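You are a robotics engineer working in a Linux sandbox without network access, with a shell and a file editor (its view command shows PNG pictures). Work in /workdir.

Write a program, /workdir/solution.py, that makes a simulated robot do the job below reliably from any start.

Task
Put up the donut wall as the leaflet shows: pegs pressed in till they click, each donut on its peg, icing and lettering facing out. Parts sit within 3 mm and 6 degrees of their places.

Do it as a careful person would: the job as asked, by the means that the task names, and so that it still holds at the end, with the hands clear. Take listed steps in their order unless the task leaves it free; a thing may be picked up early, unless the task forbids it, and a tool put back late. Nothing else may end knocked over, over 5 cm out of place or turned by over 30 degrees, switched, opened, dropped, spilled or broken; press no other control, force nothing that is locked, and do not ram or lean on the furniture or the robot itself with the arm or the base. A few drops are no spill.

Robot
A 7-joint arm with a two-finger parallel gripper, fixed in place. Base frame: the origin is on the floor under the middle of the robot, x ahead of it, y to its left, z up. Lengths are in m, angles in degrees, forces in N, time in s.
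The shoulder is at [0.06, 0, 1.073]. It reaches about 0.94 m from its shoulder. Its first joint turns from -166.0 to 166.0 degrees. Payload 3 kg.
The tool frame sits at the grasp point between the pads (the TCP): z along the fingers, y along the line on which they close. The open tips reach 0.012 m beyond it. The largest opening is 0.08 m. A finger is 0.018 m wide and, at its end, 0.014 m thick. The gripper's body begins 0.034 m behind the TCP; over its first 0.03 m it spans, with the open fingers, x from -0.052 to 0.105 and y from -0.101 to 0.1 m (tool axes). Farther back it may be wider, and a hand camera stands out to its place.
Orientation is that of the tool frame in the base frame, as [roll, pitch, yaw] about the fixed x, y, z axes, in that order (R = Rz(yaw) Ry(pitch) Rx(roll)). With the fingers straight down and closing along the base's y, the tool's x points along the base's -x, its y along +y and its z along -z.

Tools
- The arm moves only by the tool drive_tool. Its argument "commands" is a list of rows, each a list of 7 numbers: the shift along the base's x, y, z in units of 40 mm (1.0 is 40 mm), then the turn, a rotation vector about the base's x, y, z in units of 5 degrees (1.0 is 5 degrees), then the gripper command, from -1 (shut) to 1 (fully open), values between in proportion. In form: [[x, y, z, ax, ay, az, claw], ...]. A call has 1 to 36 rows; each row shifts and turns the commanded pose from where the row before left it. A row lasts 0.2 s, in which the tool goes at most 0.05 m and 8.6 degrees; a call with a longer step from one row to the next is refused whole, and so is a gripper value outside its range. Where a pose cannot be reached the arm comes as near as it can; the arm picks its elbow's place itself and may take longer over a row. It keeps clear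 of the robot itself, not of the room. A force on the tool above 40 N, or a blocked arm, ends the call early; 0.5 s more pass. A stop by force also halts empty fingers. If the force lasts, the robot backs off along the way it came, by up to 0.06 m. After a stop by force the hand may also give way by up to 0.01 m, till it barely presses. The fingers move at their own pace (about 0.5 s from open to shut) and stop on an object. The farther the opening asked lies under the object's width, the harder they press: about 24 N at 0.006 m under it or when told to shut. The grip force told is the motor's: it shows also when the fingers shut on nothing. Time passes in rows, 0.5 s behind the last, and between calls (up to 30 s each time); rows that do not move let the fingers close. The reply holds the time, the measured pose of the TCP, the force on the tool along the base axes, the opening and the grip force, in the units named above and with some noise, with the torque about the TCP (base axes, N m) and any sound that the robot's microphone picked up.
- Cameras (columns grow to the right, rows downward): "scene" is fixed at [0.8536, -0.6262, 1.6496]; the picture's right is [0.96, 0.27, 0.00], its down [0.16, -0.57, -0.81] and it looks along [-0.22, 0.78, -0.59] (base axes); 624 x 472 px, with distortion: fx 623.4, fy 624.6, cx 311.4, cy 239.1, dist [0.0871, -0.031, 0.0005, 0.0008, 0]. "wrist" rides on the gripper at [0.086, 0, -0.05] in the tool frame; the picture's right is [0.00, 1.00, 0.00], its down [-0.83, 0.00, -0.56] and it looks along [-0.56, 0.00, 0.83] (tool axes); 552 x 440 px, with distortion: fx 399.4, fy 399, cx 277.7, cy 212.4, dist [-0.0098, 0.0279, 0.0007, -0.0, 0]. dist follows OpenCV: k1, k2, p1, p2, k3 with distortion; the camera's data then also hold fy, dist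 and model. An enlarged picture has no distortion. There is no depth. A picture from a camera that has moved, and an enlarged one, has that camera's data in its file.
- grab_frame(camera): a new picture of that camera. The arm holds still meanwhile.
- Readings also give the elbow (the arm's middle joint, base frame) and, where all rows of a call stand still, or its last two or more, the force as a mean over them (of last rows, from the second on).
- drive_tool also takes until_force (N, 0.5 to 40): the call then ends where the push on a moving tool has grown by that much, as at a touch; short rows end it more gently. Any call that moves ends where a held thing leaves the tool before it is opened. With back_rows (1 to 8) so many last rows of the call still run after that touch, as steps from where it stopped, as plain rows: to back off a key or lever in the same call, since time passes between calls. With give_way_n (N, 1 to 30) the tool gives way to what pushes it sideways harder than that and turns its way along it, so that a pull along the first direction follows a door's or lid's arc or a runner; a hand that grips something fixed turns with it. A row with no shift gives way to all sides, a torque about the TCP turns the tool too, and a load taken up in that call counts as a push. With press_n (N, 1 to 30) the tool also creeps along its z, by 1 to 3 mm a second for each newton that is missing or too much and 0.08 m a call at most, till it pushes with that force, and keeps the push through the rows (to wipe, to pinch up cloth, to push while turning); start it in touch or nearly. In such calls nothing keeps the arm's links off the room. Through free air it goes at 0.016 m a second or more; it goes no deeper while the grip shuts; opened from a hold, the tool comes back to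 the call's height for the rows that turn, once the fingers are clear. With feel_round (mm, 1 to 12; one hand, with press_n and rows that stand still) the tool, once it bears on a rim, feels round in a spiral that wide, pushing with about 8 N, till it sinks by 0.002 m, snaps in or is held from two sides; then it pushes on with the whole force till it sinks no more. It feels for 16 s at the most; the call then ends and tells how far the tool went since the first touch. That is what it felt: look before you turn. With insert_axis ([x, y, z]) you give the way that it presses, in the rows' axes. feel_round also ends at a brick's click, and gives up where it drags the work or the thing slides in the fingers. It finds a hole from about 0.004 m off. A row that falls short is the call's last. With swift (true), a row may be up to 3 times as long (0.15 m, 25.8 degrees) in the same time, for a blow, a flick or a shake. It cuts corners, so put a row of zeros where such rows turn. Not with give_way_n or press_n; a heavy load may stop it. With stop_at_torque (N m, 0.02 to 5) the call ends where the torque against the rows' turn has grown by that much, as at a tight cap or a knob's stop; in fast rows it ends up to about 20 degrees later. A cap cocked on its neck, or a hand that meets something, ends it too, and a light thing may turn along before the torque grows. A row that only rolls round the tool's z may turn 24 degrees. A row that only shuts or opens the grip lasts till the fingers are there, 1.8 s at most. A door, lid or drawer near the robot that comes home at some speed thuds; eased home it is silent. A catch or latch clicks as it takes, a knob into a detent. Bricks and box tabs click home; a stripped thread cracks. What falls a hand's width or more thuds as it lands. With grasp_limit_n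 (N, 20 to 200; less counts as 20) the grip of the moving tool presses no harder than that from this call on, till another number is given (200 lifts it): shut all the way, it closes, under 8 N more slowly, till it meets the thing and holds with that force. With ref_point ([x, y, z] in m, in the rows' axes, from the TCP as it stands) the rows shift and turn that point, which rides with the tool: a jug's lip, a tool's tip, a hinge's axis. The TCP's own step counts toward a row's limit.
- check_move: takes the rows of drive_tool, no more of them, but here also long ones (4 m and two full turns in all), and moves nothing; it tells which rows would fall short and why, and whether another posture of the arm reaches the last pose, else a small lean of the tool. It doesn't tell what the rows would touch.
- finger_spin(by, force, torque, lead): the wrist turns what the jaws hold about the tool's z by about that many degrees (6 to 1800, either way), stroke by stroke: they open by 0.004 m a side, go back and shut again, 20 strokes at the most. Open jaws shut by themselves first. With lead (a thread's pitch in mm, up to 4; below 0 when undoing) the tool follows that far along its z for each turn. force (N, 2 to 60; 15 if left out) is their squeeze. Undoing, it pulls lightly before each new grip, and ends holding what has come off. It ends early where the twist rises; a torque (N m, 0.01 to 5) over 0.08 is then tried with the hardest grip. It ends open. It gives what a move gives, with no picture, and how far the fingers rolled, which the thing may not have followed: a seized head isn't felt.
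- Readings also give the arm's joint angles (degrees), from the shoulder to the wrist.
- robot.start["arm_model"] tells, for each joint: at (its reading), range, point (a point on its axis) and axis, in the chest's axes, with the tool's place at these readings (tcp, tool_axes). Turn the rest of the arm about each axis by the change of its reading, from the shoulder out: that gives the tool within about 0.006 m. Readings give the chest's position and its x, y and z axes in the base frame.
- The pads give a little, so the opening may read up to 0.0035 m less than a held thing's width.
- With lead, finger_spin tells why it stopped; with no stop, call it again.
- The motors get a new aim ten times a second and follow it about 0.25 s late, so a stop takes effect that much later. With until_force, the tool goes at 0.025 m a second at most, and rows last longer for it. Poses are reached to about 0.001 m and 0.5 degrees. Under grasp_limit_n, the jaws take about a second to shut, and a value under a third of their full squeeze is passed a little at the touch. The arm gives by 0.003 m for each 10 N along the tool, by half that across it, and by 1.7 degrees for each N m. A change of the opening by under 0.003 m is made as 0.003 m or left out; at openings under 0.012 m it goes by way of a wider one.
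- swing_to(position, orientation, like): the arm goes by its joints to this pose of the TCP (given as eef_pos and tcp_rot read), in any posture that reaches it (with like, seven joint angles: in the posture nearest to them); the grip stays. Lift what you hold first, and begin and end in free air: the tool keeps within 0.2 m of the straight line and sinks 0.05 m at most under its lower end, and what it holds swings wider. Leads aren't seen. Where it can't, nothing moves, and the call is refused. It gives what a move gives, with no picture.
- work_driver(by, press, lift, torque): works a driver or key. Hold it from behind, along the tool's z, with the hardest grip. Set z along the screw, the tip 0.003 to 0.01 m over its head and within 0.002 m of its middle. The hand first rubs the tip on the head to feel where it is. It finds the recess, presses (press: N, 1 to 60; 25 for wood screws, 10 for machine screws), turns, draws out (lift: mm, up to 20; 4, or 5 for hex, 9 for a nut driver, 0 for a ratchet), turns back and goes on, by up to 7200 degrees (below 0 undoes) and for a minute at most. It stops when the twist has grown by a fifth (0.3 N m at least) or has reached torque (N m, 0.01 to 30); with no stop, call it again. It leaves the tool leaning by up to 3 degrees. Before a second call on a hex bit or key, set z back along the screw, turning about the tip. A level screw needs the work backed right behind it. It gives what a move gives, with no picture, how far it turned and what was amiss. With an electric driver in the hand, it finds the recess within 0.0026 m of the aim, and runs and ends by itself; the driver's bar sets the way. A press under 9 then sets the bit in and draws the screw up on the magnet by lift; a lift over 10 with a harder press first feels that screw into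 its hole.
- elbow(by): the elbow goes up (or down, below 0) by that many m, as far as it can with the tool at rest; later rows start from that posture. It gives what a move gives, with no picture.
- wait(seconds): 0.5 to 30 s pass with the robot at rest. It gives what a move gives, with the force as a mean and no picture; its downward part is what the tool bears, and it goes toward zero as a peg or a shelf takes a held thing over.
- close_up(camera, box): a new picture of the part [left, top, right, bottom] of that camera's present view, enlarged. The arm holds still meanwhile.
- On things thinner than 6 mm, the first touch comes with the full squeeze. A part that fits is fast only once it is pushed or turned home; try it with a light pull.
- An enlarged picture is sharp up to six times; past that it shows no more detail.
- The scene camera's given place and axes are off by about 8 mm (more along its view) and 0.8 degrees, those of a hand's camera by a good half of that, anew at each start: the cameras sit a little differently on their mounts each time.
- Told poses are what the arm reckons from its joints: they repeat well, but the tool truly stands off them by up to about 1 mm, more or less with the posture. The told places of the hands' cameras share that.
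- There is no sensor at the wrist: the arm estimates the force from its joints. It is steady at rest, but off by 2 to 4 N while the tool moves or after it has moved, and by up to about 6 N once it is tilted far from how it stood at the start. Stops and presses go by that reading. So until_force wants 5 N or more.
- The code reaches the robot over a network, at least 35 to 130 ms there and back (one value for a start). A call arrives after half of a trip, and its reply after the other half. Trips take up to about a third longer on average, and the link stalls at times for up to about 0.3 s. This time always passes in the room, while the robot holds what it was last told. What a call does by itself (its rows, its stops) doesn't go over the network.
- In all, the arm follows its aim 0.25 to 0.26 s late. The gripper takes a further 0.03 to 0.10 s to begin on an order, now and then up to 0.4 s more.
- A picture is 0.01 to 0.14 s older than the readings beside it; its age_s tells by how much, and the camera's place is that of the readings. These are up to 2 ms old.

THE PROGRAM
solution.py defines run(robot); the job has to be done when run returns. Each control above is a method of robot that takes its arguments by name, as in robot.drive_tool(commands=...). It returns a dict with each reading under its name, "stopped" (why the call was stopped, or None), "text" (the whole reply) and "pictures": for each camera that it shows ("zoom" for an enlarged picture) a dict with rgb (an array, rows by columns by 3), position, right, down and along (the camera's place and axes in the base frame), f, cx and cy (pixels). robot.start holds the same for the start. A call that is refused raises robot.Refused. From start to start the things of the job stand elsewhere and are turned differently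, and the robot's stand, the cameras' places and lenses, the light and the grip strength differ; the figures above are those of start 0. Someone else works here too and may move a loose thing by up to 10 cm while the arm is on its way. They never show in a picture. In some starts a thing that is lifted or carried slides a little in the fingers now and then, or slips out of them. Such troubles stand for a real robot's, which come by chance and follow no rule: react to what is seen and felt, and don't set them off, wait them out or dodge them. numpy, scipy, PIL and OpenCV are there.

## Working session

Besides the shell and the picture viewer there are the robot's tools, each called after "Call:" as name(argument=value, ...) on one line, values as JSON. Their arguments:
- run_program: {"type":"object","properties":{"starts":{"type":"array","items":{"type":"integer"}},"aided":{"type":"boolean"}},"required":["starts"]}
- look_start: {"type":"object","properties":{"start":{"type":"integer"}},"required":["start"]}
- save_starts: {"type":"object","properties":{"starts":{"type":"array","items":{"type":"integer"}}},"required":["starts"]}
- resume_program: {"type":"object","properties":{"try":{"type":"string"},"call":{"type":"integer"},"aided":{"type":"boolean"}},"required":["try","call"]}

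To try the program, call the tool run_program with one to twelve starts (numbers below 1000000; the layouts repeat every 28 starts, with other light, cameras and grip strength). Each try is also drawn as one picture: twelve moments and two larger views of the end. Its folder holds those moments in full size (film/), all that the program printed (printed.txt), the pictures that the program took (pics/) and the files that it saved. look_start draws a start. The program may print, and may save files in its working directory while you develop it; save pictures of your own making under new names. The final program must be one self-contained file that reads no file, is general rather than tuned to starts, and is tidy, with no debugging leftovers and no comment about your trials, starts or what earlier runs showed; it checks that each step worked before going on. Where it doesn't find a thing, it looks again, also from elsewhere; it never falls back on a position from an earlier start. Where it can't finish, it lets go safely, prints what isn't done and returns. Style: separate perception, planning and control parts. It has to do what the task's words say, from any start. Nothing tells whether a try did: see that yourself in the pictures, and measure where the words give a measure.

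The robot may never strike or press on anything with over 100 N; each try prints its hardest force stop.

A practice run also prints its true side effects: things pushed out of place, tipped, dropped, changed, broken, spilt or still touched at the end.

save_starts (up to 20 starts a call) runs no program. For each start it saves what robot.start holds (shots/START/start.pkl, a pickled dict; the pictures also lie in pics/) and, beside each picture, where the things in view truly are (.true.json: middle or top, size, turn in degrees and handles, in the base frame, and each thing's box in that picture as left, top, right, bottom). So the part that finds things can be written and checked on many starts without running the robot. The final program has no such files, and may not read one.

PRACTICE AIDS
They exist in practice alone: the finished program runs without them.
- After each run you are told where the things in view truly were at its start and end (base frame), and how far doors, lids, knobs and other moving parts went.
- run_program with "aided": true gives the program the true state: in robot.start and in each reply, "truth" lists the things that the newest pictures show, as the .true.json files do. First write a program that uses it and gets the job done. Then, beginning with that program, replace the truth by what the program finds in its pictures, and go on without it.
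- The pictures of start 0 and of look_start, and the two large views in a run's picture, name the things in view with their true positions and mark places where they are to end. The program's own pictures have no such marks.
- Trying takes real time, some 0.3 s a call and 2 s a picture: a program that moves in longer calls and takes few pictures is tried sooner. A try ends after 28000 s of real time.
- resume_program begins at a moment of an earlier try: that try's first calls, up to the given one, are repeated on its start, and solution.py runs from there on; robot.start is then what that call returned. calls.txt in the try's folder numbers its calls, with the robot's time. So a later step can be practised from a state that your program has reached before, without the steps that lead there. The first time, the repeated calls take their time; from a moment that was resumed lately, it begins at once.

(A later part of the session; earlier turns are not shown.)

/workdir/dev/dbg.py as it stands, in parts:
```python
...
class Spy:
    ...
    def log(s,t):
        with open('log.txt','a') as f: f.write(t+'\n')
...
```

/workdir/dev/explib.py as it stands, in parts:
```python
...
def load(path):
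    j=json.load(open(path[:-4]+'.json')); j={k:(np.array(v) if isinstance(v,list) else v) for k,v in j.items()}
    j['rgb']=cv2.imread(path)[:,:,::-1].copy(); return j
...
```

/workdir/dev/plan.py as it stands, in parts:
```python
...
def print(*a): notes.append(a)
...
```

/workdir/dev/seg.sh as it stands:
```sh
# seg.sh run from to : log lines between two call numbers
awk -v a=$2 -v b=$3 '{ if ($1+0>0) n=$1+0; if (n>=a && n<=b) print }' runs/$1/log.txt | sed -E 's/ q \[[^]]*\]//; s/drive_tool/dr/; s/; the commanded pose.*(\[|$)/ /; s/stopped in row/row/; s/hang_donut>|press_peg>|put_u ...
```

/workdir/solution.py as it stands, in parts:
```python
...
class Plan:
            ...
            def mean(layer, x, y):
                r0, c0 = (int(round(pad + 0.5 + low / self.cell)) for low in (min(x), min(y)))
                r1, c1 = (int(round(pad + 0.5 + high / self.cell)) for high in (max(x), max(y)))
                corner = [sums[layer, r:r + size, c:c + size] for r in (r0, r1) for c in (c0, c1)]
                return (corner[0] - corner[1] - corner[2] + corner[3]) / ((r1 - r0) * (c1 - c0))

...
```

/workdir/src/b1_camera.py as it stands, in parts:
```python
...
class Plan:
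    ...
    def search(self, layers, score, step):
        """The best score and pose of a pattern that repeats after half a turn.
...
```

```bash
cd /workdir && cat src/d2_bench.py; cat src/b4_wall.py; cat dev/run_dev.py; cat dev/dbg.py | head -60
```

```text
# ------------------------------------------------------------------------------------------------
# Control: looking and handling
# ------------------------------------------------------------------------------------------------
SURVEY = {"left": (-0.05, 0.30), "right": (-0.08, -0.27), "front": (-0.15, 0.0), "behind": (0.12, 0.16),
          "far left": (-0.08, 0.46), "far right": (-0.15, -0.40)}
SCREENS = ("foot", "board", "board holder", "leaflet", "letters", "hung sign", "hung donuts", "load")


class Bench:
    """The table and what is known to be on it; finds things, takes them and puts them down."""

    def __init__(self, robot):
        self.room = Room()
        self.arm = Arm(robot, self.room)
        self.table = None
        self.loose_donuts, self.mishaps = [], []

    def look(self, but=()):
        """A picture in which the big things that are known, but for those named, count as hiding the view."""
        picture = self.arm.look()
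        things = {**self.room.things, "load": [box.moved(picture.tool) for box in self.arm.load.boxes]}
        return picture.behind([box for name in SCREENS if name not in but for box in things.get(name, [])], 0.003)

    def begin(self, options, sequel=lambda option: option):
        """Goes to the beginning of the best option, and returns that option or None."""
        option = self.room.choose(options, self.arm.joints, sequel)
        if option:
            self.arm.travel(option.joints)
        return option

    def view(self, target, azimuths, elevations, distance, but=()):
        """A picture of the target from the handiest of these directions, or None."""
        for further in (0, 0.06, 0.14):
            if self.begin(views(self.room, target, azimuths, elevations, distance + further)):
                return self.look(but)
        return None

    def close_views(self, target, distance, elevations=(62, 72, 50), but=()):
        """Pictures of the target, each from another side."""
        azimuths = heading(target - SHOULDER) + np.array([-45, 45, -20, 20, 0, -70, 70, -100, 100, -135, 135, 180])
        for _ in range(3):
            picture = len(azimuths) and self.view(target, azimuths, elevations, distance, but)
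            if not picture:
                return
            yield picture
            askew = np.abs(np.sin(np.radians(azimuths - heading(target - picture.eye))))
            azimuths = azimuths[np.argsort(-askew)][:np.sum(askew > 0.6)]

    def survey(self, first, but=(), everywhere=True):
        """Wide pictures of the table: of the parts named first, then of the others, then from other sides."""
        names = list(first) + [name for name in SURVEY if name not in first and everywhere]
        for side, distance in ((0, 0.52), (50, 0.42))[:1 + everywhere]:
            for name in names:
                target = carry(self.table, (*SURVEY[name], 0))
                azimuths = heading(target - SHOULDER) + np.array([side, -side, side + 25, -side - 25])
                picture = self.view(target, azimuths, (78, 70, 62, 54), distance, but)
                if picture:
                    yield picture

    def note_donuts(self, donuts):
        self.loose_donuts = donuts
        self.room.things["donuts"] = [box for _, donut in donuts for box in donut_boxes(donut)]

    def see_donuts(self, picture):
        """Takes in the loose donuts that the picture shows, and forgets those that it shows to be gone."""
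        def gone(face, donut):
            return (picture.shows(carry(donut, grid([-0.03, 0.03], [-0.03, 0.03], [0]))).all()
                    and picture.looks_down_on(place(donut)) and face_of(picture, donut) != face)

        seen = [item for item in find_donuts(picture, [donut for _, donut in self.loose_donuts]) if self.on_table(item[1])]
        self.note_donuts(seen + [(face, donut) for face, donut in self.loose_donuts
                                 if all(apart(donut, other)[0] > 0.035 for _, other in seen) and not gone(face, donut)])
        return seen

    def other_donuts(self, donut):
        return [(face, other) for face, other in self.loose_donuts if apart(other, donut)[0] > 0.033]

    def find_fallen(self, shape, pictures, known, first=()):
        """Follows up these spots, then the shape's paints in wide pictures. Gives each find with its close pictures."""
        size, tried = 2 * np.abs(np.concatenate(list(shape.surfaces.values()))).max(), []
        foot, = self.room.things["foot"]
        for spot in itertools.chain(first, (spot for picture in pictures for spot in patches(picture, shape, known, foot)[:4])):
            if self.on_table(shift(spot)) and all(np.linalg.norm(spot - other) > 0.035 for other in tried):
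                tried.append(spot)
                self.room.things["fallen"] = [Box.on(shift(spot - 0.015 * Z), [size + 0.02] * 3)]
                close = list(self.close_views(spot, 0.11 + 1.3 * size, (58, 68, 48)))
                self.room.things["fallen"] = []
                thing = locate(close, shape, spot, known) if len(close) > 1 else None
                if thing is not None:
                    self.see_donuts(close[0])
                    yield thing, close

    def on_table(self, thing):
        return self.room.inside(place(thing)) > -0.015

    def mishaps_at(self, thing):
        """How often something went wrong at the place of this thing."""
        return sum(apart(thing, other)[0] < 0.02 for other in self.mishaps)

    def descend(self, tool, width):
        """Brings the open fingers round a thing; raises if they meet something on the way."""
        arm = self.arm
        arm.width = width
        self.room.grasps_tried.append(tool)
        arm.move(tool @ shift(0, 0, -0.03))
        before = arm.reading["force"][2]
        arm.toward(tool, 0.05, until_force=8)
        if apart(arm.tool, tool)[0] > 0.003 and arm.reading["stopped"]:
            arm.move(arm.tool @ shift(0, 0, -0.04))
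            raise Trouble("the fingers met something")
        bears = arm.reading["force"][2] > before + 4.5
        arm.arrive(shift(0, 0, max(place(arm.tool)[2] - place(tool)[2], 0) + 0.0015) @ tool if bears else tool)

    def hold(self, boxes, present, upright=False):
        """Notes that the things in these boxes are now in the hand."""
        back = inverse(self.arm.tool)
        self.arm.load = Load([box.moved(back) for box in boxes], back[:3, 2] if upright else None, present, self.arm.tool)

    def pinch(self, tool, width, thickness, boxes, upright=False):
        """Takes hold of a rigid thing of this thickness."""
        arm = self.arm
        self.descend(tool, width)
        arm.grip(0)
        if abs(arm.opening - thickness) > 0.004:
            self.let_go(width, 0.06)
            raise Trouble("the fingers missed their hold")
        self.hold(boxes, lambda: arm.opening > 0.005, upright)

    def let_go(self, width, back):
        """Opens the fingers and draws the hand back along them."""
        self.arm.load = Load()
        self.arm.grip(width)
        self.arm.move(self.arm.aim @ shift(0, 0, -back))

    def set_down(self, tool):
        """Lowers the held thing from above this pose of the tool till it stands, and lets go of it."""
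        self.arm.toward(shift(0, 0, -0.002) @ tool, 0.05, until_force=6)
        self.let_go(min(self.arm.opening + 0.022, 0.08), 0.06)

    def put_back(self):
        """Returns the held thing to where it was taken; failing that, sets it down where it is."""
        arm, origin = self.arm, self.arm.load.origin
        try:
            if np.linalg.norm((place(arm.tool) - place(origin))[:2]) > 0.003:
                option = self.begin([Option(cost, [shift(0, 0, rise) @ origin, origin]) for cost, rise in ((0, 0.08), (2, 0.05))])
                if option:
                    arm.arrive(shift(0, 0, -0.005) @ option.tools[0])
        finally:
            if arm.load.boxes:
                self.set_down(shift(0, 0, (place(origin) - place(arm.tool))[2]) @ arm.tool)

    def see_table(self):
        """A wide picture of the table before the foot."""
        picture = next(self.survey(["front"]), None)
        if not picture:
            raise Trouble("found no view of the table")
        self.see_donuts(picture)
        return picture

    def plan_move(self, table, options, resting, boxes, sequel=lambda thing: True):
        """One of these grasps, and a place that is free in the picture and from which the sequel is possible; or Nones.

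        `resting` turns a grasp's hold into the thing's pose over a spot and the hold in which it is let go there.
        """
        clearance, room, places = clearance_in(table), self.room.supposing(unseen=[], sign=[]), {}

        def place_for(option):
            rest, hold = resting(option.hold)
            key = (rest @ hold).round(3).tobytes(), rest.round(3).tobytes()
            if key not in places:
                spots = [spot._replace(hold=spot.hold @ rest) for spot in free_places(room, clearance, rest @ hold, boxes(rest))]
                places[key] = room.choose_first(spots, option.joints, lambda spot: sequel(spot.hold))[0]
            return places[key]

        return self.room.choose_first(options, self.arm.joints, place_for)

    def put_down(self, option):
        """Sets the held thing down in one of the free places."""
        self.arm.travel(option.joints)
        self.arm.move(shift(0, 0, 0.025) @ option.tools[1])
        self.set_down(option.tools[1])


# ------------------------------------------------------------------------------------------------
# Perception: the wall as it goes up
# ------------------------------------------------------------------------------------------------
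def wall_outline(eye, empty_holes, bare_pegs):
    """The edges of the board in its slot, of its empty holes, and of its pegs near their shoulders."""
    x, y = -BOARD[0] / 2, BOARD[1] / 2
    parts = [board_outline(eye), edge((x - 0.0004, -y, SLOT[2]), (x - 0.0004, y, SLOT[2]), Z, unit(0.15 * GREEN - LIGHT), 0.004)]
    out = np.array([(0, *bearing(angle)[:2]) for angle in np.arange(0, 360, 22.5)])
    parts += [curve((x, *HOLES[index]) + HOLE_RADIUS * out, np.cross(X, out), -out, WARM) for index in empty_holes]
    for index in bare_pegs:
        samples = part_outline(peg_outline, on_wall(np.eye(4), index), eye)
        parts.append(samples[samples[:, 0, 0] > x - 0.012])
    return np.concatenate(parts)


def fit_wall(picture, guess, empty_holes, bare_pegs, enough=0.5):
    """The seated board's pose as this picture has it, or None."""
    board, support, _ = fit([picture], lambda eye: wall_outline(eye, empty_holes, bare_pegs), guess,
                            [0.0015, 0.0015, 0.0015, 0.25, 1.5, 0.3], 0.007)
    return board if support > enough else None


def aligned(picture, seen, board):
    """The picture with its camera moved so that the board, seen at one pose, is at the other."""
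    other = copy.copy(picture)
    other.told = board @ inverse(seen) @ picture.told
    return other


def fit_hung_sign(pictures, home):
    """The sign on its tab with the lettering out, or None."""
    sign, support, _ = fit(pictures, lambda eye: box_outline(SIGN, eye, None), home, [0.001, 0.004, 0.008, 4, 1, 1], 0.008, 1.0)
    facings = [lettering(picture, sign) for picture in pictures]
    return sign if support > 0.72 and any(facing is not None and facing[:, 0] @ sign[:, 0] > 0 for facing in facings) else None


def fit_hung_donut(pictures, board, index):
    """The donut on this peg, or None. Its icing makes it seem a millimetre further out than it is."""
    others = [box for other in range(len(HOLES)) if other != index
              for box in donut_boxes(donut_place(board, other))]
    tip = Box.between(on_wall(board, index), (-PEG_RADIUS, -PEG_RADIUS, 0.024), (PEG_RADIUS, PEG_RADIUS, PEG_BODY))
    donut, support, _ = fit([picture.behind(others + [tip], 0.001) for picture in pictures],
                            lambda eye: donut_outline(eye, ICINGS[index]), donut_place(board, index),
                            [0.001, 0.001, 0.006, 6, 3, 0], 0.009, swell=1.0)
    return donut @ shift(0, 0, -0.001) if support > 0.45 else None


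# ------------------------------------------------------------------------------------------------
# Perception: the donut in the hand
# ------------------------------------------------------------------------------------------------
def sprinkles(picture):
    hues = np.dstack(tones(cv2.GaussianBlur(picture.rgb, (0, 0), 1.5))[1:])
    return hues - cv2.GaussianBlur(hues, (0, 0), 7)


def slid(first, second, hold):
    """How the donut has moved in the fingers between two pictures, in its own frame; None if it is gone.

    Its sprinkles are matched; it can shift between the pads, and turn about the line that joins them.
    """
    out = np.tile([bearing(angle) for angle in range(0, 360, 3)], (4, 1))
    radius, height = np.repeat([[0.024, 0.0235, 0.018, 0.013], [0, 0.005, 0.0095, 0.007]], 120, 1)[:, :, None]
    spots, normals = radius * out + height * Z, unit((radius - 0.018) * out + height * Z)

    def in_room(picture, step):
        squashed = spots * (1, picture.opening / (2 * DONUT_RADIUS), 1)
        return carry(picture.tool @ inverse(hold) @ nudge([step[0], 0, step[1], 0, step[2], 0]), squashed)

    facing = (normals * unit(carry(hold, place(CAMERA)) - spots)).sum(1) > 0.35
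    spots = spots[facing & first.shows(in_room(first, np.zeros(3)), rim=8)]
    if len(spots) < 20:
        return None
    wanted, pattern = unit(first.sample(first.project(in_room(first, np.zeros(3))), sprinkles(first)).ravel()), sprinkles(second)

    def likeness(step):
        found = second.sample(second.project(in_room(second, step)), pattern).ravel()
        return unit(found) @ wanted - 0.001 * np.sum((step / (0.002, 0.002, 4)) ** 2)

    best = np.zeros(3)
    for size, count in ((1, 6), (0.4, 2), (0.15, 2)):
        best = max(best + size * grid(*[np.arange(-count, count + 1)] * 3) * (0.0012, 0.0012, 4), key=likeness)
    print("slid", (best * (1000, 1000, 1)).round(1), round(likeness(best), 2))  # DEV
    return nudge([best[0], 0, best[1], 0, best[2], 0]) if likeness(best) > 0.45 else None
def run(robot):
    robot=Spy(robot); job=Job(robot); robot.arm=job.arm
    import builtins
    robot.drops={}; robot.rng=np.random.default_rng(int(abs(robot.start['eef_pos'][0])*1e5))
    globals()['print']=lambda *a: robot.log('## '+' '.join(str(x) for x in a))
    np.set_printoptions(precision=4,suppress=True)
    try: job.do()
    except Exception as e:
        import traceback; robot.log('## FAIL '+traceback.format_exc()); builtins.print('FAIL',repr(e))
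    job.stand_clear(); print('END: ',job.undone())
    json.dump(dict(foot=job.foot is not None and job.foot.tolist()),open('state.json','w'))
    robot.wait(seconds=3); robot.grab_frame(camera='scene'); job.look()
import json, io, contextlib
class Spy:
    """wraps the robot: keeps truth and an index of pictures"""
    def __init__(s,robot):
        s._r=robot; s.start=robot.start; s.Refused=robot.Refused; s.n=0; s.index=[]; s.truth=list(robot.start.get('truth',[])); s.tag=''; s.last=robot.start; s.pics=0
    def __getattr__(s,name):
        f=getattr(s._r,name)
        def call(**kw):
            s.n+=1
            step=s.where().split('>begin')[0] if name=='swing_to' and s.arm.load.boxes else ''
            if step in s.drops and s.drops[step][0]>0 and s.rng.random()<s.drops[step][1]:
                s.drops[step][0]-=1; q=s.arm.joints+s.rng.uniform(0.15,1)*(np.radians(kw['like'])-s.arm.joints); T=forward(q)[0]
                s._r.swing_to(position=place(T).tolist(),orientation=Rotation.from_matrix(T[:3,:3]).as_euler('xyz',degrees=True).tolist(),like=np.degrees(q).tolist())
                s._r.drive_tool(commands=[[0,0,0,0,0,0,0.6]]*2); s._r.wait(seconds=1); r=s._r.drive_tool(commands=[[0,0,0,0,0,0,s.arm.width/0.04-1]]*6); s.n+=3
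                r['grip_force']=0.0; s.last=r; s.log('## INJECT %s %s'%(carry(inverse(s.arm.room.middle),place(T)).round(3),r['text'].count('thud'))); return r
            try: r=f(**kw)
            except s.Refused as e: s.log('%d REFUSED %s %s'%(s.n,name,e)); raise
            if 'eef_pos' in r:
                s.last=r
                extra=[l for l in r['text'].splitlines() if l.startswith(('heard','the tool went'))]
                s.log('%d %s %s t %.0f p %s F %s op %.4f g %.1f q %s %s %s'%(s.n,name,{k:v for k,v in kw.items() if k not in('commands','position','orientation','like','insert_axis')} or '',r['time'],r['eef_pos'],r['force'],r['opening'],r['grip_force'],np.round(r['joint angles']).astype(int).tolist(),(r['stopped'] or '')[:70],extra or ''))
            if r.get('pictures'):
                s.truth=r.get('truth',[]); s.pics+=1
                s.index.append(dict(n=s.n,tag=s.where(),kind=list(r['pictures'])[0],opening=s.last['opening'],truth=s.truth,mount=s.arm.mount.tolist(),gain=np.array(s.arm.gain).tolist()))
                json.dump(s.index,open('index.json','w'))
                s.log('%d PIC #%d %s'%(s.n,s.pics-1,s.where()))
                if kw.get('camera')=='scene':
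                    for t in s.truth:
                        if t['centre'][2]<0.815 and ('ring donut' in t['name'] and (t['tilt']>3 or carry(inverse(s.arm.room.middle),t['centre'])[1]>-0.15) or 'donut sign' in t['name'] or 'donut peg' in t['name'] and t['tilt']>5): s.log('## LIES %s %s tilt %s'%(t['name'][:12],carry(inverse(s.arm.room.middle),t['centre']).round(3),t['tilt']))
            return r
        return call
    arm=None; drops={}; rng=np.random.default_rng(1)
    def where(s):
        import traceback
        return '>'.join(f.name+(':%d'%f.lineno)*0 for f in traceback.extract_stack() if f.name not in('call','where','look','run','<module>','<lambda>','attempt','do','<genexpr>','<listcomp>','hang_donuts') and 'solution' in f.filename)
    def log(s,t):
        with open('log.txt','a') as f: f.write(t+'\n')
    def things(s,name): return [t for t in s.truth if name in t['name']]
```

```bash
cd /workdir && ls runs | tail -30; grep -h "## clasp" runs/027_start*/log.txt runs/026_start*/log.txt | awk '{print}' | sort -t'[' -k2 -n -r | head -20; echo; sh dev/seg.sh 027_start54 212 226 170; echo; sh dev/seg.sh 027_start57 354 366 170; echo; sh dev/seg.sh 026_start50 211 224 170
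```

```text
025_start35
025_start36
025_start37
025_start41
025_start47
025_start53
026_start23
026_start24
026_start25
026_start26
026_start27
026_start40
026_start43
026_start45
026_start46
026_start49
026_start50
026_start55
027_start24
027_start43
027_start46
027_start51
027_start54
027_start56
027_start57
027_start58
027_start59
027_start60
027_start61
027_start62
## clasp 0.0516 [17.8, 2.3, 2.5, 2.0]
## clasp 0.051 [9.6, 2.5, 1.3, 2.6]
## clasp 0.0512 [6.4, 5.0, 5.5, 3.6]
## clasp 0.0504 [5.6, 0.5, 0.9, 0.9]
## clasp 0.051 [5.3, 4.6, 1.8, 5.6]
## clasp 0.0491 [3.7, 2.6, 2.5, 2.6]
## clasp 0.0515 [3.6, 2.8, 2.1, 3.0]
## clasp 0.0515 [3.6, 2.6, 3.1, 2.7]
## clasp 0.0521 [3.5, 4.3, 4.1, 4.4]
## clasp 0.0506 [3.5, 2.8, 3.3, 3.0]
## clasp 0.0503 [3.5, 2.6, 2.8, 2.7]
## clasp 0.0502 [3.5, 2.3, 3.6, 2.3]
## clasp 0.0515 [3.4, 2.8, 2.4, 2.1]
## clasp 0.0496 [3.4, 2.7, 2.7, 3.4]
## clasp 0.0507 [3.3, 2.4, 3.6, 2.5]
## clasp 0.0515 [3.2, 3.1, 2.8, 2.7]
## clasp 0.0511 [3.2, 2.4, 2.3, 1.5]
## clasp 0.0507 [3.2, 2.2, 3.4, 3.0]
## clasp 0.0501 [3.2, 4.1, 3.1, 3.5]
## clasp 0.0519 [3.1, 2.8, 4.6, 4.5]

212 swing_to  t 334 p [0.4275, 0.2296, 0.8149] F [-2.1, 0.2, 2.0] op 0.0301 g 0.0  
213 PIC #33 take_donut
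## lies there 0.95 0.0004 0.78
214 dr  t 335 p [0.4274, 0.2288, 0.7845] F [-3.4, -0.9, 2.4] op 0.0701 g 0.0  
215 dr {'until_force': 8} t 337 p [0.4274, 0.2288, 0.7542] F [-1.5, -0.3, 3.1] op 0.0701 g 0.1  
216 dr  t 338 p [0.4275, 0.2288, 0.7543] F [-1.5, -0.3, 2.8] op 0.0701 g 0.2  
217 dr {'grasp_limit_n': 20} t 339 p [0.4275, 0.2287, 0.7543] F [-1.4, -0.4, 3.0] op 0.0602 g 0.1  
218 dr {'grasp_limit_n': 20} t 340 p [0.4275, 0.2287, 0.7544] F [-1.6, -0.3, 2.8] op 0.0445 g 13.3  
219 wait {'seconds': 0.5} t 341 p [0.4275, 0.2288, 0.7544] F [-1.4, -0.3, 2.9] op 0.0506 g 2.7  
220 wait {'seconds': 0.5} t 342 p [0.4275, 0.2288, 0.7544] F [-1.5, -0.5, 2.7] op 0.0509 g 3.3  
221 wait {'seconds': 0.5} t 343 p [0.4275, 0.2288, 0.7544] F [-1.6, -0.5, 3.2] op 0.0510 g 3.6  
222 wait {'seconds': 0.5} t 344 p [0.4275, 0.2288, 0.7544] F [-1.3, -0.4, 3.2] op 0.0512 g 4.8  
## clasp 0.0512 [2.7, 3.3, 3.6, 4.8]
223 PIC #34 take_donut>clasp
224 dr  t 346 p [0.4273, 0.229, 0.8147] F [-1.9, 0.2, 0.0] op 0.0512 g 4.9  
225 swing_to  t 348 p [0.4156, 0.2748, 0.8954] F [-2.0, 0.3, -0.5] op 0.0502 g 1.2  
226 swing_to  t 349 p [0.4153, 0.2755, 0.8953] F [-1.6, 0.8, -0.1] op 0.0502 g 1.3 the held thing left the tool 

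354 PIC #65 lay_out_donut>take_donut
## lies there 0.94 0.0008 0.68
355 dr  t 596 p [0.8342, 0.2777, 0.7804] F [-2.6, 0.0, 1.8] op 0.0701 g 0.0  
356 dr {'until_force': 8} t 598 p [0.8537, 0.2878, 0.7596] F [-1.2, 0.3, 1.5] op 0.0701 g 0.0  
357 dr  t 599 p [0.8538, 0.2878, 0.7598] F [-1.2, 0.2, 1.5] op 0.0701 g 0.1  
358 dr {'grasp_limit_n': 20} t 600 p [0.8538, 0.2878, 0.7598] F [-1.1, 0.2, 1.2] op 0.0582 g 0.0  
359 dr {'grasp_limit_n': 20} t 602 p [0.854, 0.2875, 0.7596] F [-0.8, 0.2, 2.2] op 0.0439 g 9.6 row 1: the held thing left the tool 
360 wait {'seconds': 0.5} t 603 p [0.8539, 0.2877, 0.7595] F [-1.2, 0.6, 1.9] op 0.0500 g 5.6  
361 wait {'seconds': 0.5} t 604 p [0.8539, 0.2877, 0.7595] F [-1.4, 0.4, 1.6] op 0.0504 g 0.5  
362 wait {'seconds': 0.5} t 605 p [0.8539, 0.2877, 0.7595] F [-1.3, 0.3, 1.8] op 0.0504 g 0.9  
363 wait {'seconds': 0.5} t 606 p [0.8539, 0.2877, 0.7595] F [-1.0, 0.4, 1.8] op 0.0504 g 0.9  
## clasp 0.0504 [5.6, 0.5, 0.9, 0.9]
364 dr {'grasp_limit_n': 20} t 607 p [0.8539, 0.2877, 0.7594] F [-1.4, 0.5, 1.5] op 0.0584 g 0.0  
365 dr {'grasp_limit_n': 20} t 608 p [0.8539, 0.2877, 0.7596] F [-1.3, 0.3, 2.1] op 0.0483 g 1.9 row 1: the held thing left the tool 
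366 wait {'seconds': 0.5} t 610 p [0.8539, 0.2877, 0.7596] F [-1.2, 0.1, 2.3] op 0.0483 g 1.9  

211 PIC #36 take_donut
## lies there 0.86 0.0002 0.82
212 dr  t 330 p [0.6156, -0.4144, 0.7922] F [0.7, -0.4, 0.0] op 0.0696 g 0.1  
213 dr {'until_force': 8} t 332 p [0.6159, -0.4142, 0.7623] F [2.8, -1.2, 1.1] op 0.0696 g 0.0  
214 dr  t 333 p [0.6159, -0.4142, 0.7626] F [2.8, -1.1, 1.1] op 0.0696 g 0.1  
215 dr {'grasp_limit_n': 20} t 334 p [0.6159, -0.4142, 0.7626] F [2.8, -1.1, 1.1] op 0.0596 g 0.2  
216 dr {'grasp_limit_n': 20} t 335 p [0.6161, -0.4143, 0.7628] F [2.2, -0.5, 3.6] op 0.0433 g 9.7 row 1: the held thing left the tool 
217 wait {'seconds': 0.5} t 336 p [0.6161, -0.4143, 0.7628] F [2.3, -0.3, 0.6] op 0.0503 g 1.4  
218 wait {'seconds': 0.5} t 338 p [0.6161, -0.4143, 0.7627] F [2.3, -0.2, 0.4] op 0.0503 g 1.6  
219 wait {'seconds': 0.5} t 339 p [0.6161, -0.4143, 0.7627] F [2.4, -0.3, 0.5] op 0.0503 g 1.7  
220 wait {'seconds': 0.5} t 340 p [0.6161, -0.4143, 0.7627] F [2.3, -0.3, 0.5] op 0.0503 g 0.9  
## clasp 0.0503 [1.4, 1.6, 1.7, 0.9]
221 PIC #37 take_donut>clasp
222 dr  t 342 p [0.6158, -0.4141, 0.8226] F [0.4, -0.4, -1.5] op 0.0503 g 1.1  
223 swing_to  t 344 p [0.6722, -0.2375, 0.8605] F [2.0, -2.3, -2.4] op 0.0503 g 1.1  
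224 swing_to  t 347 p [0.6936, -0.0636, 0.9285] F [1.1, -1.0, -1.7] op 0.0503 g 1.1  
```

```bash
cd /workdir && cat > dev/clasp.py <<'E'
import sys,re,glob,numpy as np
rows=[]
for d in sys.argv[1:]:
    L=open(d+'/log.txt').read().splitlines()
    for i,l in enumerate(L):
        if l.startswith('## clasp'):
            seq=[]
            for m in L[i-6:i]:
                k=re.search(r'op ([\d.]+) g ([\d.]+)',m)
                if k: seq.append((float(k[1])*1000,float(k[2])))
            rows.append((d[-11:],L[i-1].split()[0],seq))
for d,n,s in sorted(rows,key=lambda r:-max(g for o,g in r[2]))[:40]: print(d,n,' '.join('%.1f/%.1f'%x for x in s))
print(len(rows)); 
mx=np.array([max(g for o,g in r[2]) for r in rows]); print(np.percentile(mx,[5,25,50,75,90,95,99]))
for d,n,s in rows[:25]: print(d,n,' '.join('%.1f/%.1f'%x for x in s))
E
python dev/clasp.py runs/027_start* runs/026_start*
```

```text
026_start40 405 57.6/0.1 50.6/0.1 48.0/17.8 51.4/2.3 51.4/2.5 51.6/2.0
027_start54 222 60.2/0.1 44.5/13.3 50.6/2.7 50.9/3.3 51.0/3.6 51.2/4.8
026_start50 220 59.6/0.2 43.3/9.7 50.3/1.4 50.3/1.6 50.3/1.7 50.3/0.9
027_start57 363 58.2/0.0 43.9/9.6 50.0/5.6 50.4/0.5 50.4/0.9 50.4/0.9
026_start49 342 58.4/0.1 50.7/1.2 43.2/9.6 51.0/2.5 50.9/1.3 51.0/2.6
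027_start51 511 58.1/0.1 50.3/8.9 51.5/2.8 51.1/3.0 51.1/2.1 51.1/2.9
026_start23 455 57.8/0.1 50.7/7.1 50.7/1.2 50.9/2.0 50.9/2.5 50.9/1.8
027_start43 518 57.8/0.0 49.3/6.9 49.3/1.8 49.3/1.7 49.3/1.7 49.3/1.7
026_start23 321 57.5/0.1 51.3/1.6 50.5/0.1 50.0/6.6 50.9/1.8 50.6/1.3
026_start50 254 57.8/0.1 51.2/5.2 51.7/6.4 51.2/5.0 51.4/5.5 51.2/3.6
026_start50 384 60.3/0.1 52.6/0.1 50.5/2.5 51.0/4.0 51.1/4.7 51.2/6.0
026_start46 481 57.6/0.1 50.2/3.6 50.8/5.3 51.6/4.6 50.7/1.8 51.0/5.6
027_start61 316 58.0/0.1 51.1/2.3 51.1/2.4 51.5/3.2 51.8/3.5 52.2/5.1
027_start60 403 58.0/0.0 51.1/3.2 51.1/3.1 51.3/2.8 51.9/4.6 51.9/4.5
026_start45 287 57.8/0.2 50.8/0.1 51.6/3.5 52.1/4.3 52.1/4.1 52.1/4.4
027_start46 384 57.8/0.0 51.0/2.6 51.1/2.9 51.0/2.7 51.2/3.5 51.5/4.3
027_start24 226 59.8/0.0 49.7/3.4 49.3/2.4 49.7/4.1 49.3/2.5 49.3/2.1
027_start59 343 60.0/0.2 52.2/0.1 50.1/3.2 50.4/4.1 50.1/3.1 50.1/3.5
026_start26 223 58.2/0.1 50.8/2.7 50.8/2.6 50.8/3.8 50.8/2.8 50.8/3.0
026_start50 355 58.2/0.1 49.6/3.0 49.3/2.3 49.3/3.0 49.3/3.0 49.7/3.8
026_start50 414 57.3/0.1 49.6/3.8 49.6/3.7 49.1/2.6 49.1/2.5 49.1/2.6
027_start43 254 57.9/0.1 50.7/2.1 50.9/2.5 51.0/3.6 50.7/1.4 50.9/1.9
027_start51 245 57.7/0.1 50.7/2.6 51.1/3.3 50.7/2.4 51.1/3.6 50.7/2.5
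027_start54 284 59.8/0.1 50.6/3.1 50.6/2.6 50.6/3.6 50.6/3.1 50.6/3.1
027_start59 248 58.5/0.1 50.7/0.0 55.2/0.0 49.8/3.6 49.5/2.5 49.5/2.1
027_start62 334 57.7/0.0 50.1/2.5 50.1/2.9 50.1/2.3 50.4/3.6 50.1/2.6
026_start25 496 58.5/0.1 51.8/3.6 51.4/2.1 51.8/3.0 51.8/3.2 51.8/3.1
026_start26 485 57.6/0.3 50.4/2.6 50.6/3.5 50.4/2.3 50.6/3.6 50.2/2.3
026_start43 364 58.4/0.1 51.5/2.7 51.5/3.6 51.5/2.6 51.5/3.1 51.5/2.7
026_start43 808 58.6/0.0 51.4/2.1 51.5/3.6 51.5/2.8 51.4/2.1 51.5/3.0
027_start43 454 57.8/0.0 51.0/3.5 51.0/2.8 51.0/2.9 51.0/2.7 51.0/2.9
027_start46 225 57.6/0.1 50.3/2.5 50.3/3.5 50.3/2.6 50.3/2.8 50.3/2.7
026_start46 544 57.7/0.0 49.9/0.1 51.1/3.0 50.7/2.0 51.0/3.5 50.8/2.5
026_start49 376 57.6/0.2 50.6/3.3 50.6/3.5 50.6/2.8 50.6/3.3 50.6/3.0
027_start43 566 57.8/0.0 51.8/3.4 51.8/2.6 51.8/2.7 51.8/3.1 51.8/2.5
027_start54 533 58.1/0.1 49.3/3.4 49.3/2.6 49.3/2.1 49.1/2.4 49.1/2.4
027_start57 286 58.0/0.1 50.4/3.4 50.0/2.9 50.4/3.4 50.2/2.8 50.0/2.0
027_start59 443 58.2/0.0 49.8/0.1 50.7/3.2 50.4/2.2 50.7/3.4 50.7/3.0
027_start60 501 58.1/0.0 49.8/1.8 50.0/1.7 50.0/2.1 50.5/3.4 50.2/2.2
027_start61 384 58.3/0.0 51.8/2.3 51.5/3.4 51.5/2.8 51.8/2.4 51.5/2.1
228
[1.135 1.9   2.5   3.2   3.6   5.425 9.673]
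027_start24 226 59.8/0.0 49.7/3.4 49.3/2.4 49.7/4.1 49.3/2.5 49.3/2.1
027_start24 263 60.5/0.0 49.7/2.6 49.7/3.0 49.7/1.9 49.7/2.6 49.7/2.0
027_start24 294 60.2/0.0 49.0/3.0 48.6/1.9 48.6/1.9 48.6/1.8 48.6/1.5
027_start24 328 57.7/0.1 50.4/0.2 55.3/0.1 50.0/0.1 50.4/1.5 50.4/2.0
027_start24 346 59.2/0.1 49.3/1.0 49.3/1.4 49.3/1.7 49.3/1.7 49.3/0.7
027_start24 365 59.2/0.1 49.0/2.0 49.0/1.5 49.0/1.9 49.0/1.8 49.0/1.5
027_start24 418 57.7/0.0 49.0/1.5 49.0/2.1 49.0/2.3 49.0/2.0 49.0/2.2
027_start24 451 57.0/0.0 49.3/3.3 49.3/2.0 49.3/2.6 49.3/2.4 49.3/2.6
027_start24 483 57.7/0.0 50.8/0.1 50.0/2.6 50.0/2.4 50.0/2.4 50.0/2.8
027_start24 522 58.1/0.2 49.7/1.6 49.3/1.9 49.7/1.8 49.7/1.5 49.3/1.4
027_start43 254 57.9/0.1 50.7/2.1 50.9/2.5 51.0/3.6 50.7/1.4 50.9/1.9
027_start43 286 58.2/0.0 50.9/0.9 50.7/1.2 50.7/1.6 50.7/1.4 50.7/1.8
027_start43 332 58.2/0.0 50.9/1.6 50.6/1.1 50.6/1.1 50.6/0.9 50.6/1.0
027_start43 362 58.2/0.1 51.4/2.4 51.4/2.7 51.2/2.1 51.4/2.6 51.4/2.2
027_start43 395 58.2/0.1 51.2/2.6 51.0/2.1 51.0/2.0 51.4/3.0 51.2/2.5
027_start43 422 58.2/0.0 51.0/2.3 50.9/1.6 51.0/1.4 51.0/2.1 51.2/2.5
027_start43 454 57.8/0.0 51.0/3.5 51.0/2.8 51.0/2.9 51.0/2.7 51.0/2.9
027_start43 489 57.9/0.0 50.4/0.7 50.2/0.7 50.2/0.5 50.2/1.0 50.2/0.7
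027_start43 495 58.2/0.1 49.8/2.0 49.4/1.6 49.4/0.8 49.4/0.9 49.4/1.1
027_start43 512 58.6/0.1 50.9/0.7 50.9/0.7 50.9/0.9 50.7/0.4 50.7/0.7
027_start43 518 57.8/0.0 49.3/6.9 49.3/1.8 49.3/1.7 49.3/1.7 49.3/1.7
027_start43 566 57.8/0.0 51.8/3.4 51.8/2.6 51.8/2.7 51.8/3.1 51.8/2.5
027_start43 598 57.8/0.1 51.5/2.3 51.4/1.9 51.7/3.1 51.5/2.2 51.7/3.3
027_start43 628 58.1/0.1 50.9/2.8 50.6/1.2 50.6/1.5 50.6/1.5 50.6/1.2
027_start46 225 57.6/0.1 50.3/2.5 50.3/3.5 50.3/2.6 50.3/2.8 50.3/2.7
```

```bash
cd /workdir && ls runs/027_start54; ls runs | head -40 | tr '\n' ' '; echo; grep -il "dent\b\|spoil\|squash\|crush" -r runs/*/*.txt notes* 2>/dev/null | head; cat runs/027_start54/printed.txt | tail -20; sed -n 215,222p runs/027_start54/calls.txt | cut -c1-300
```

```text
calls.txt
film
film.png
index.json
log.txt
pics
printed.txt
solution.py
state.json
002_start1 004_start16 005_start16 006_start16 007_start16 008_start16 009_start16 010_start16 011_start16 012_start16 013_start0 013_start1 013_start2 013_start3 013_start4 013_start5 013_start6 013_start7 013_start8 013_start9 014_start5 014_start8 015_start10 015_start11 015_start12 015_start13 015_start14 015_start15 015_start17 015_start18 015_start19 015_start20 015_start21 015_start22 016_start12 017_start12 018_start12 019_start28 019_start29 019_start30 
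215 337.3 s drive_tool
216 338.1 s drive_tool
217 339.1 s drive_tool
218 340.0 s drive_tool
219 341.1 s wait
220 342.2 s wait
221 343.2 s wait
222 344.3 s wait
```

```bash
cd /workdir && python - <<'E'
import re,glob,numpy as np
# every gripper-only step: requested width and what was read afterwards
for d in sorted(glob.glob('runs/00[1-6]_*')):
    try: L=open(d+'/log.txt').read().splitlines()
    except: print(d,'no log'); continue
    g=[(l.split()[0],)+re.search(r'op ([\d.]+) g ([\d.]+)',l).groups() for l in L if re.search(r'op 0\.0[345]\d* g ([\d.]+)',l) and float(re.search(r'op ([\d.]+) g ([\d.]+)',l).group(2))>6]
    print(d,len(L),g[:8])
E
ls dev
```

```text
runs/002_start1 no log
runs/004_start16 no log
runs/005_start16 no log
runs/006_start16 no log
a.png
b.png
clasp.py
data.py
dbg.py
drops.py
e.py
e1.py
e2.py
e3.py
e4.py
e5.py
e6.py
e7.py
e8.py
e9.py
explib.py
g.png
g1.py
g2.png
grid.py
inhand.py
kin.py
lay.py
lib.py
m0.png
m12.png
m18.png
m24.png
m6.png
mont.py
near.py
notes.py
o1.txt
o2.txt
odd.pkl
old_d2_job.py
p1.txt
p2.txt
p3.txt
plan.py
plan0.py
run_dev.py
score.py
seg.sh
show.py
sub.py
t1.py
t10.py
t11.py
t12.py
t13.py
t14.py
t15.py
t16.py
t17.py
t18.py
t19.py
t2.py
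t20.py
t21.py
t22.py
t23.py
t24.py
t25.py
t26.py
t27.py
t28.py
t29.py
t3.py
t30.py
t31.py
t32.py
t33.py
t34.py
t35.py
t36.py
t37.py
t38.py
t39.py
t4.py
t40.py
t41.py
t42.py
t43.py
t5.py
t50.py
t51.py
t52.pkl
t52.py
t53.py
t54.py
t55.py
t56.py
t57.py
t58.py
t59.py
t6.py
t60.py
t61.py
t62.py
t63.py
t64.py
t65.py
t66.py
t7.py
t70.py
t71.py
t8.py
t80.py
t81.py
t9.py
vis.py
x1.py
x2.py
```

```bash
cd /workdir && cat > dev/x3.py <<'E'
import numpy as np, json
def run(robot):
    def grip(w,n=20,rows=1):
        ws=w if isinstance(w,(list,tuple)) else [w]*rows
        return robot.drive_tool(commands=[[0,0,0,0,0,0,float(x/0.04-1)] for x in ws],grasp_limit_n=n)
    out={}
    r=grip(0.034); print('hard',r['opening'],r['grip_force'])
    for _ in range(3):
        r=robot.wait(seconds=0.5); print('hard',r['opening'],r['grip_force'])
    grip(0.07)
    robot.drive_tool(commands=[[0,0,0.5,0,0,0,0.75]]*5)
    r=robot.check_move(commands=[[0,0,0,0,0,0,0.75]]); print(list(r))
    S={'A':(0.058,[0.0503],20),'B':(0.0537,[0.0503],20),'C':(0.058,[0.0555,0.0555,0.0555,0.053,0.053,0.053,0.0503],20),'D':(0.058,[0.0503],200)}
    for k in S: out[k]=[]
    for i in range(45):
        for k,(pre,ws,n) in S.items():
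            grip(0.07,n); seq=[grip(pre,n)]; seq.append(grip(ws,n))
            for _ in range(2): seq.append(grip(ws[-1],n))
            out[k].append([(round(r['time'],2),r['opening'],r['grip_force']) for r in seq])
    json.dump(out,open('grips.json','w'))
E
cp dev/x3.py solution.py
```

```text
(no output)
```

Call:
resume_program(try="027_start54", call=216, aided=true)

```text
start 54: the program ran to its end; ended at 1270 s after 907 calls; force stops 0; side effects: dw pink1 broken; picture: runs/028_start54/film.png
truly, at the start (base frame, m): peg board middle [0.14, 0.753, 0.856], turned 46.0 degrees; donut sign middle [0.384, 0.752, 0.761], turned 32.0 degrees; pink ring donut middle [0.472, 0.377, 0.75], turned 144.0 degrees; brown ring donut middle [0.293, 0.437, 0.75], turned 47.0 degrees; white ring donut middle [0.733, 0.343, 0.757], turned -170.0 degrees; white ring donut middle [0.724, 0.174, 0.75], turned -122.0 degrees; pink ring donut middle [0.427, 0.228, 0.75], turned 43.0 degrees; brown ring donut middle [0.58, 0.323, 0.757], turned -4.0 degrees; donut peg middle [0.146, 0.567, 0.773], turned -17.0 degrees; donut peg middle [0.161, 0.613, 0.773], turned -17.0 degrees; donut peg middle [0.175, 0.658, 0.773], turned -17.0 degrees; donut peg middle [0.192, 0.552, 0.773], turned -17.0 degrees; donut peg middle [0.206, 0.598, 0.773], turned -17.0 degrees; donut peg middle [0.221, 0.644, 0.773], turned -17.0 degrees; peg holder middle [0.183, 0.605, 0.748], turned -17.0 degrees
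truly, at the end (base frame, m): peg board middle [0.485, 0.534, 0.856], turned -45.0 degrees; donut sign middle [0.485, 0.534, 0.969], turned -45.0 degrees; pink ring donut middle [0.472, 0.377, 0.75], turned 144.0 degrees; white ring donut middle [0.733, 0.343, 0.757], turned -170.0 degrees; white ring donut middle [0.724, 0.174, 0.75], turned -122.0 degrees; pink ring donut middle [0.427, 0.228, 0.75], turned 45.0 degrees; brown ring donut middle [0.58, 0.323, 0.757], turned -4.0 degrees; donut peg middle [0.409, 0.578, 0.831], turned 135.0 degrees; donut peg middle [0.409, 0.578, 0.906], turned 135.0 degrees; donut peg middle [0.529, 0.458, 0.906], turned 134.0 degrees; donut peg middle [0.529, 0.458, 0.831], turned 135.0 degrees; donut peg middle [0.469, 0.518, 0.831], turned 135.0 degrees; donut peg middle [0.469, 0.518, 0.906], turned 38.0 degrees; slate platter middle [0.625, 0.275, 0.743], turned -42.0 degrees; marble foot middle [0.488, 0.537, 0.756], turned -45.0 degrees
hard 0.0438 9.9
hard 0.037 17.8
hard 0.035 8.1
hard 0.035 8.4
['stopped', 'text', 'every row is in reach', 'truth', 'pictures']
```

```bash
cd /workdir && python - <<'E'
import json,numpy as np
o=json.load(open('runs/028_start54/grips.json'))
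for k,v in o.items():
    a=np.array(v); print(k,'pre',np.percentile(a[:,0,1],[0,10,50,90,100]).round(4),'min',np.sort(a[:,1:,1].min(1))[:8].round(4),'final',np.percentile(a[:,3,1],[0,10,50,90,100]).round(4),'dur',np.percentile(a[:,1,0]-a[:,0,0],[0,50,100]))
    for s in a:
        if np.ptp(s[1:,1])>0.001 or abs(s[3,1]-0.0503)>0.0012: print('   ',' '.join('%.1f(%.1f)'%(x[1]*1000,x[0]-s[0,0]) for x in s))
E
```

```text
A pre [0.057  0.0573 0.0584 0.0602 0.0605] min [0.0493 0.0493 0.0493 0.0493 0.0494 0.0494 0.0494 0.0496] final [0.0493 0.0494 0.0501 0.0516 0.0522] dur [0.8 1.  1.5]
    57.6(0.0) 52.6(0.8) 49.6(1.6) 49.6(2.4)
    57.1(0.0) 52.2(0.8) 52.2(1.6) 52.2(2.4)
    60.2(0.0) 52.3(0.8) 49.3(1.6) 49.3(2.4)
    57.1(0.0) 52.2(1.0) 52.2(1.9) 52.2(2.7)
    59.8(0.0) 52.0(0.8) 52.0(1.6) 52.0(2.4)
    60.0(0.0) 52.2(0.8) 52.2(1.6) 52.2(2.4)
    57.6(0.0) 52.6(0.8) 49.6(1.6) 49.6(2.5)
    57.6(0.0) 52.6(0.9) 49.6(1.7) 49.6(2.5)
    60.2(0.0) 52.5(0.9) 49.4(1.7) 49.4(2.5)
    60.2(0.0) 52.5(0.8) 49.4(1.6) 49.4(2.4)
    60.5(0.0) 52.8(0.8) 49.8(1.6) 49.8(2.4)
    57.0(0.0) 52.0(1.0) 52.0(1.8) 52.0(2.6)
B pre [0.0526 0.0534 0.0549 0.0558 0.0562] min [0.0496 0.0496 0.0496 0.0498 0.0498 0.0499 0.0499 0.0499] final [0.0496 0.0498 0.0502 0.0506 0.0509] dur [0.7 1.  1.4]
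C pre [0.057  0.0574 0.0595 0.0605 0.0605] min [0.0493 0.0493 0.0493 0.0493 0.0493 0.0493 0.0494 0.0496] final [0.0493 0.0493 0.0502 0.0518 0.0522] dur [2.  2.2 2.8]
    58.1(0.0) 52.2(2.0) 52.2(2.8) 52.2(3.6)
    60.3(0.0) 52.2(2.0) 52.2(2.8) 52.2(3.6)
    57.8(0.0) 51.8(2.0) 51.8(2.8) 51.8(3.6)
    57.8(0.0) 51.8(2.0) 51.8(2.8) 51.8(3.6)
    57.9(0.0) 51.8(2.0) 51.8(2.8) 51.8(3.6)
    57.9(0.0) 52.0(2.0) 52.0(2.8) 52.0(3.6)
    57.9(0.0) 52.0(2.0) 52.0(2.8) 52.0(3.6)
D pre [0.0574 0.0576 0.0579 0.0584 0.0586] min [0.0498 0.0498 0.0499 0.0499 0.0499 0.0499 0.0499 0.0499] final [0.0498 0.0499 0.0504 0.0507 0.0509] dur [0.8 1.  1.2]
```

```bash
cd /workdir && cat > dev/x4.py <<'E'
import numpy as np, json
LIMIT=20
def run(robot):
    def grip(w,n=LIMIT):
        return robot.drive_tool(commands=[[0,0,0,0,0,0,float(w/0.04-1)]],grasp_limit_n=n)
    out=[]
    for i in range(200):
        grip(0.07); seq=[grip(0.058),grip(0.0503)]+[robot.wait(seconds=0.5) for _ in range(3)]
        out.append([(round(r['time'],2),r['opening'],r['grip_force']) for r in seq])
    grip(0.07)
    robot.drive_tool(commands=[[0,0,0.5,0,0,0,0.75]]*5)
    json.dump(out,open('grips.json','w'))
E
cp dev/x4.py solution.py
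cat > dev/gs.py <<'E'
import json,numpy as np,sys
a=np.array(json.load(open(sys.argv[1]+'/grips.json')))
print(len(a),'final',np.percentile(a[:,-1,1],[0,10,50,90,100]).round(4),'g',np.percentile(a[:,-3:,2].mean(1),[0,5,10,50,90,100]).round(1),'max',np.percentile(a[:,:,2].max(1),[50,90,95,99,100]))
for s in a:
    if s[:,2].max()>5.5 or s[1:,1].min()<0.048 or s[2:,1].max()>0.053: print('   ',' '.join('%.1f/%.1f(%.1f)'%(x[1]*1000,x[2],x[0]-s[0,0]) for x in s))
E
```

```text
(no output)
```

Call:
resume_program(try="027_start54", call=216, aided=true)

```text
start 54: the program ran to its end; ended at 1658 s after 1202 calls; force stops 0; side effects: none; picture: runs/029_start54/film.png
truly, at the start (base frame, m): peg board middle [0.14, 0.753, 0.856], turned 46.0 degrees; donut sign middle [0.384, 0.752, 0.761], turned 32.0 degrees; pink ring donut middle [0.472, 0.377, 0.75], turned 144.0 degrees; brown ring donut middle [0.293, 0.437, 0.75], turned 47.0 degrees; white ring donut middle [0.733, 0.343, 0.757], turned -170.0 degrees; white ring donut middle [0.724, 0.174, 0.75], turned -122.0 degrees; pink ring donut middle [0.427, 0.228, 0.75], turned 43.0 degrees; brown ring donut middle [0.58, 0.323, 0.757], turned -4.0 degrees; donut peg middle [0.146, 0.567, 0.773], turned -17.0 degrees; donut peg middle [0.161, 0.613, 0.773], turned -17.0 degrees; donut peg middle [0.175, 0.658, 0.773], turned -17.0 degrees; donut peg middle [0.192, 0.552, 0.773], turned -17.0 degrees; donut peg middle [0.206, 0.598, 0.773], turned -17.0 degrees; donut peg middle [0.221, 0.644, 0.773], turned -17.0 degrees; peg holder middle [0.183, 0.605, 0.748], turned -17.0 degrees
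truly, at the end (base frame, m): peg board middle [0.485, 0.534, 0.856], turned -45.0 degrees; donut sign middle [0.485, 0.534, 0.969], turned -45.0 degrees; pink ring donut middle [0.472, 0.377, 0.75], turned 144.0 degrees; white ring donut middle [0.733, 0.343, 0.757], turned -170.0 degrees; white ring donut middle [0.724, 0.174, 0.75], turned -122.0 degrees; pink ring donut middle [0.423, 0.217, 0.75], turned 45.0 degrees; brown ring donut middle [0.58, 0.323, 0.757], turned -4.0 degrees; donut peg middle [0.409, 0.578, 0.831], turned 135.0 degrees; donut peg middle [0.409, 0.578, 0.906], turned 135.0 degrees; donut peg middle [0.529, 0.458, 0.906], turned 134.0 degrees; donut peg middle [0.529, 0.458, 0.831], turned 135.0 degrees; donut peg middle [0.469, 0.518, 0.831], turned 135.0 degrees; donut peg middle [0.469, 0.518, 0.906], turned 38.0 degrees; slate platter middle [0.625, 0.275, 0.743], turned -42.0 degrees; marble foot middle [0.488, 0.537, 0.756], turned -45.0 degrees
```

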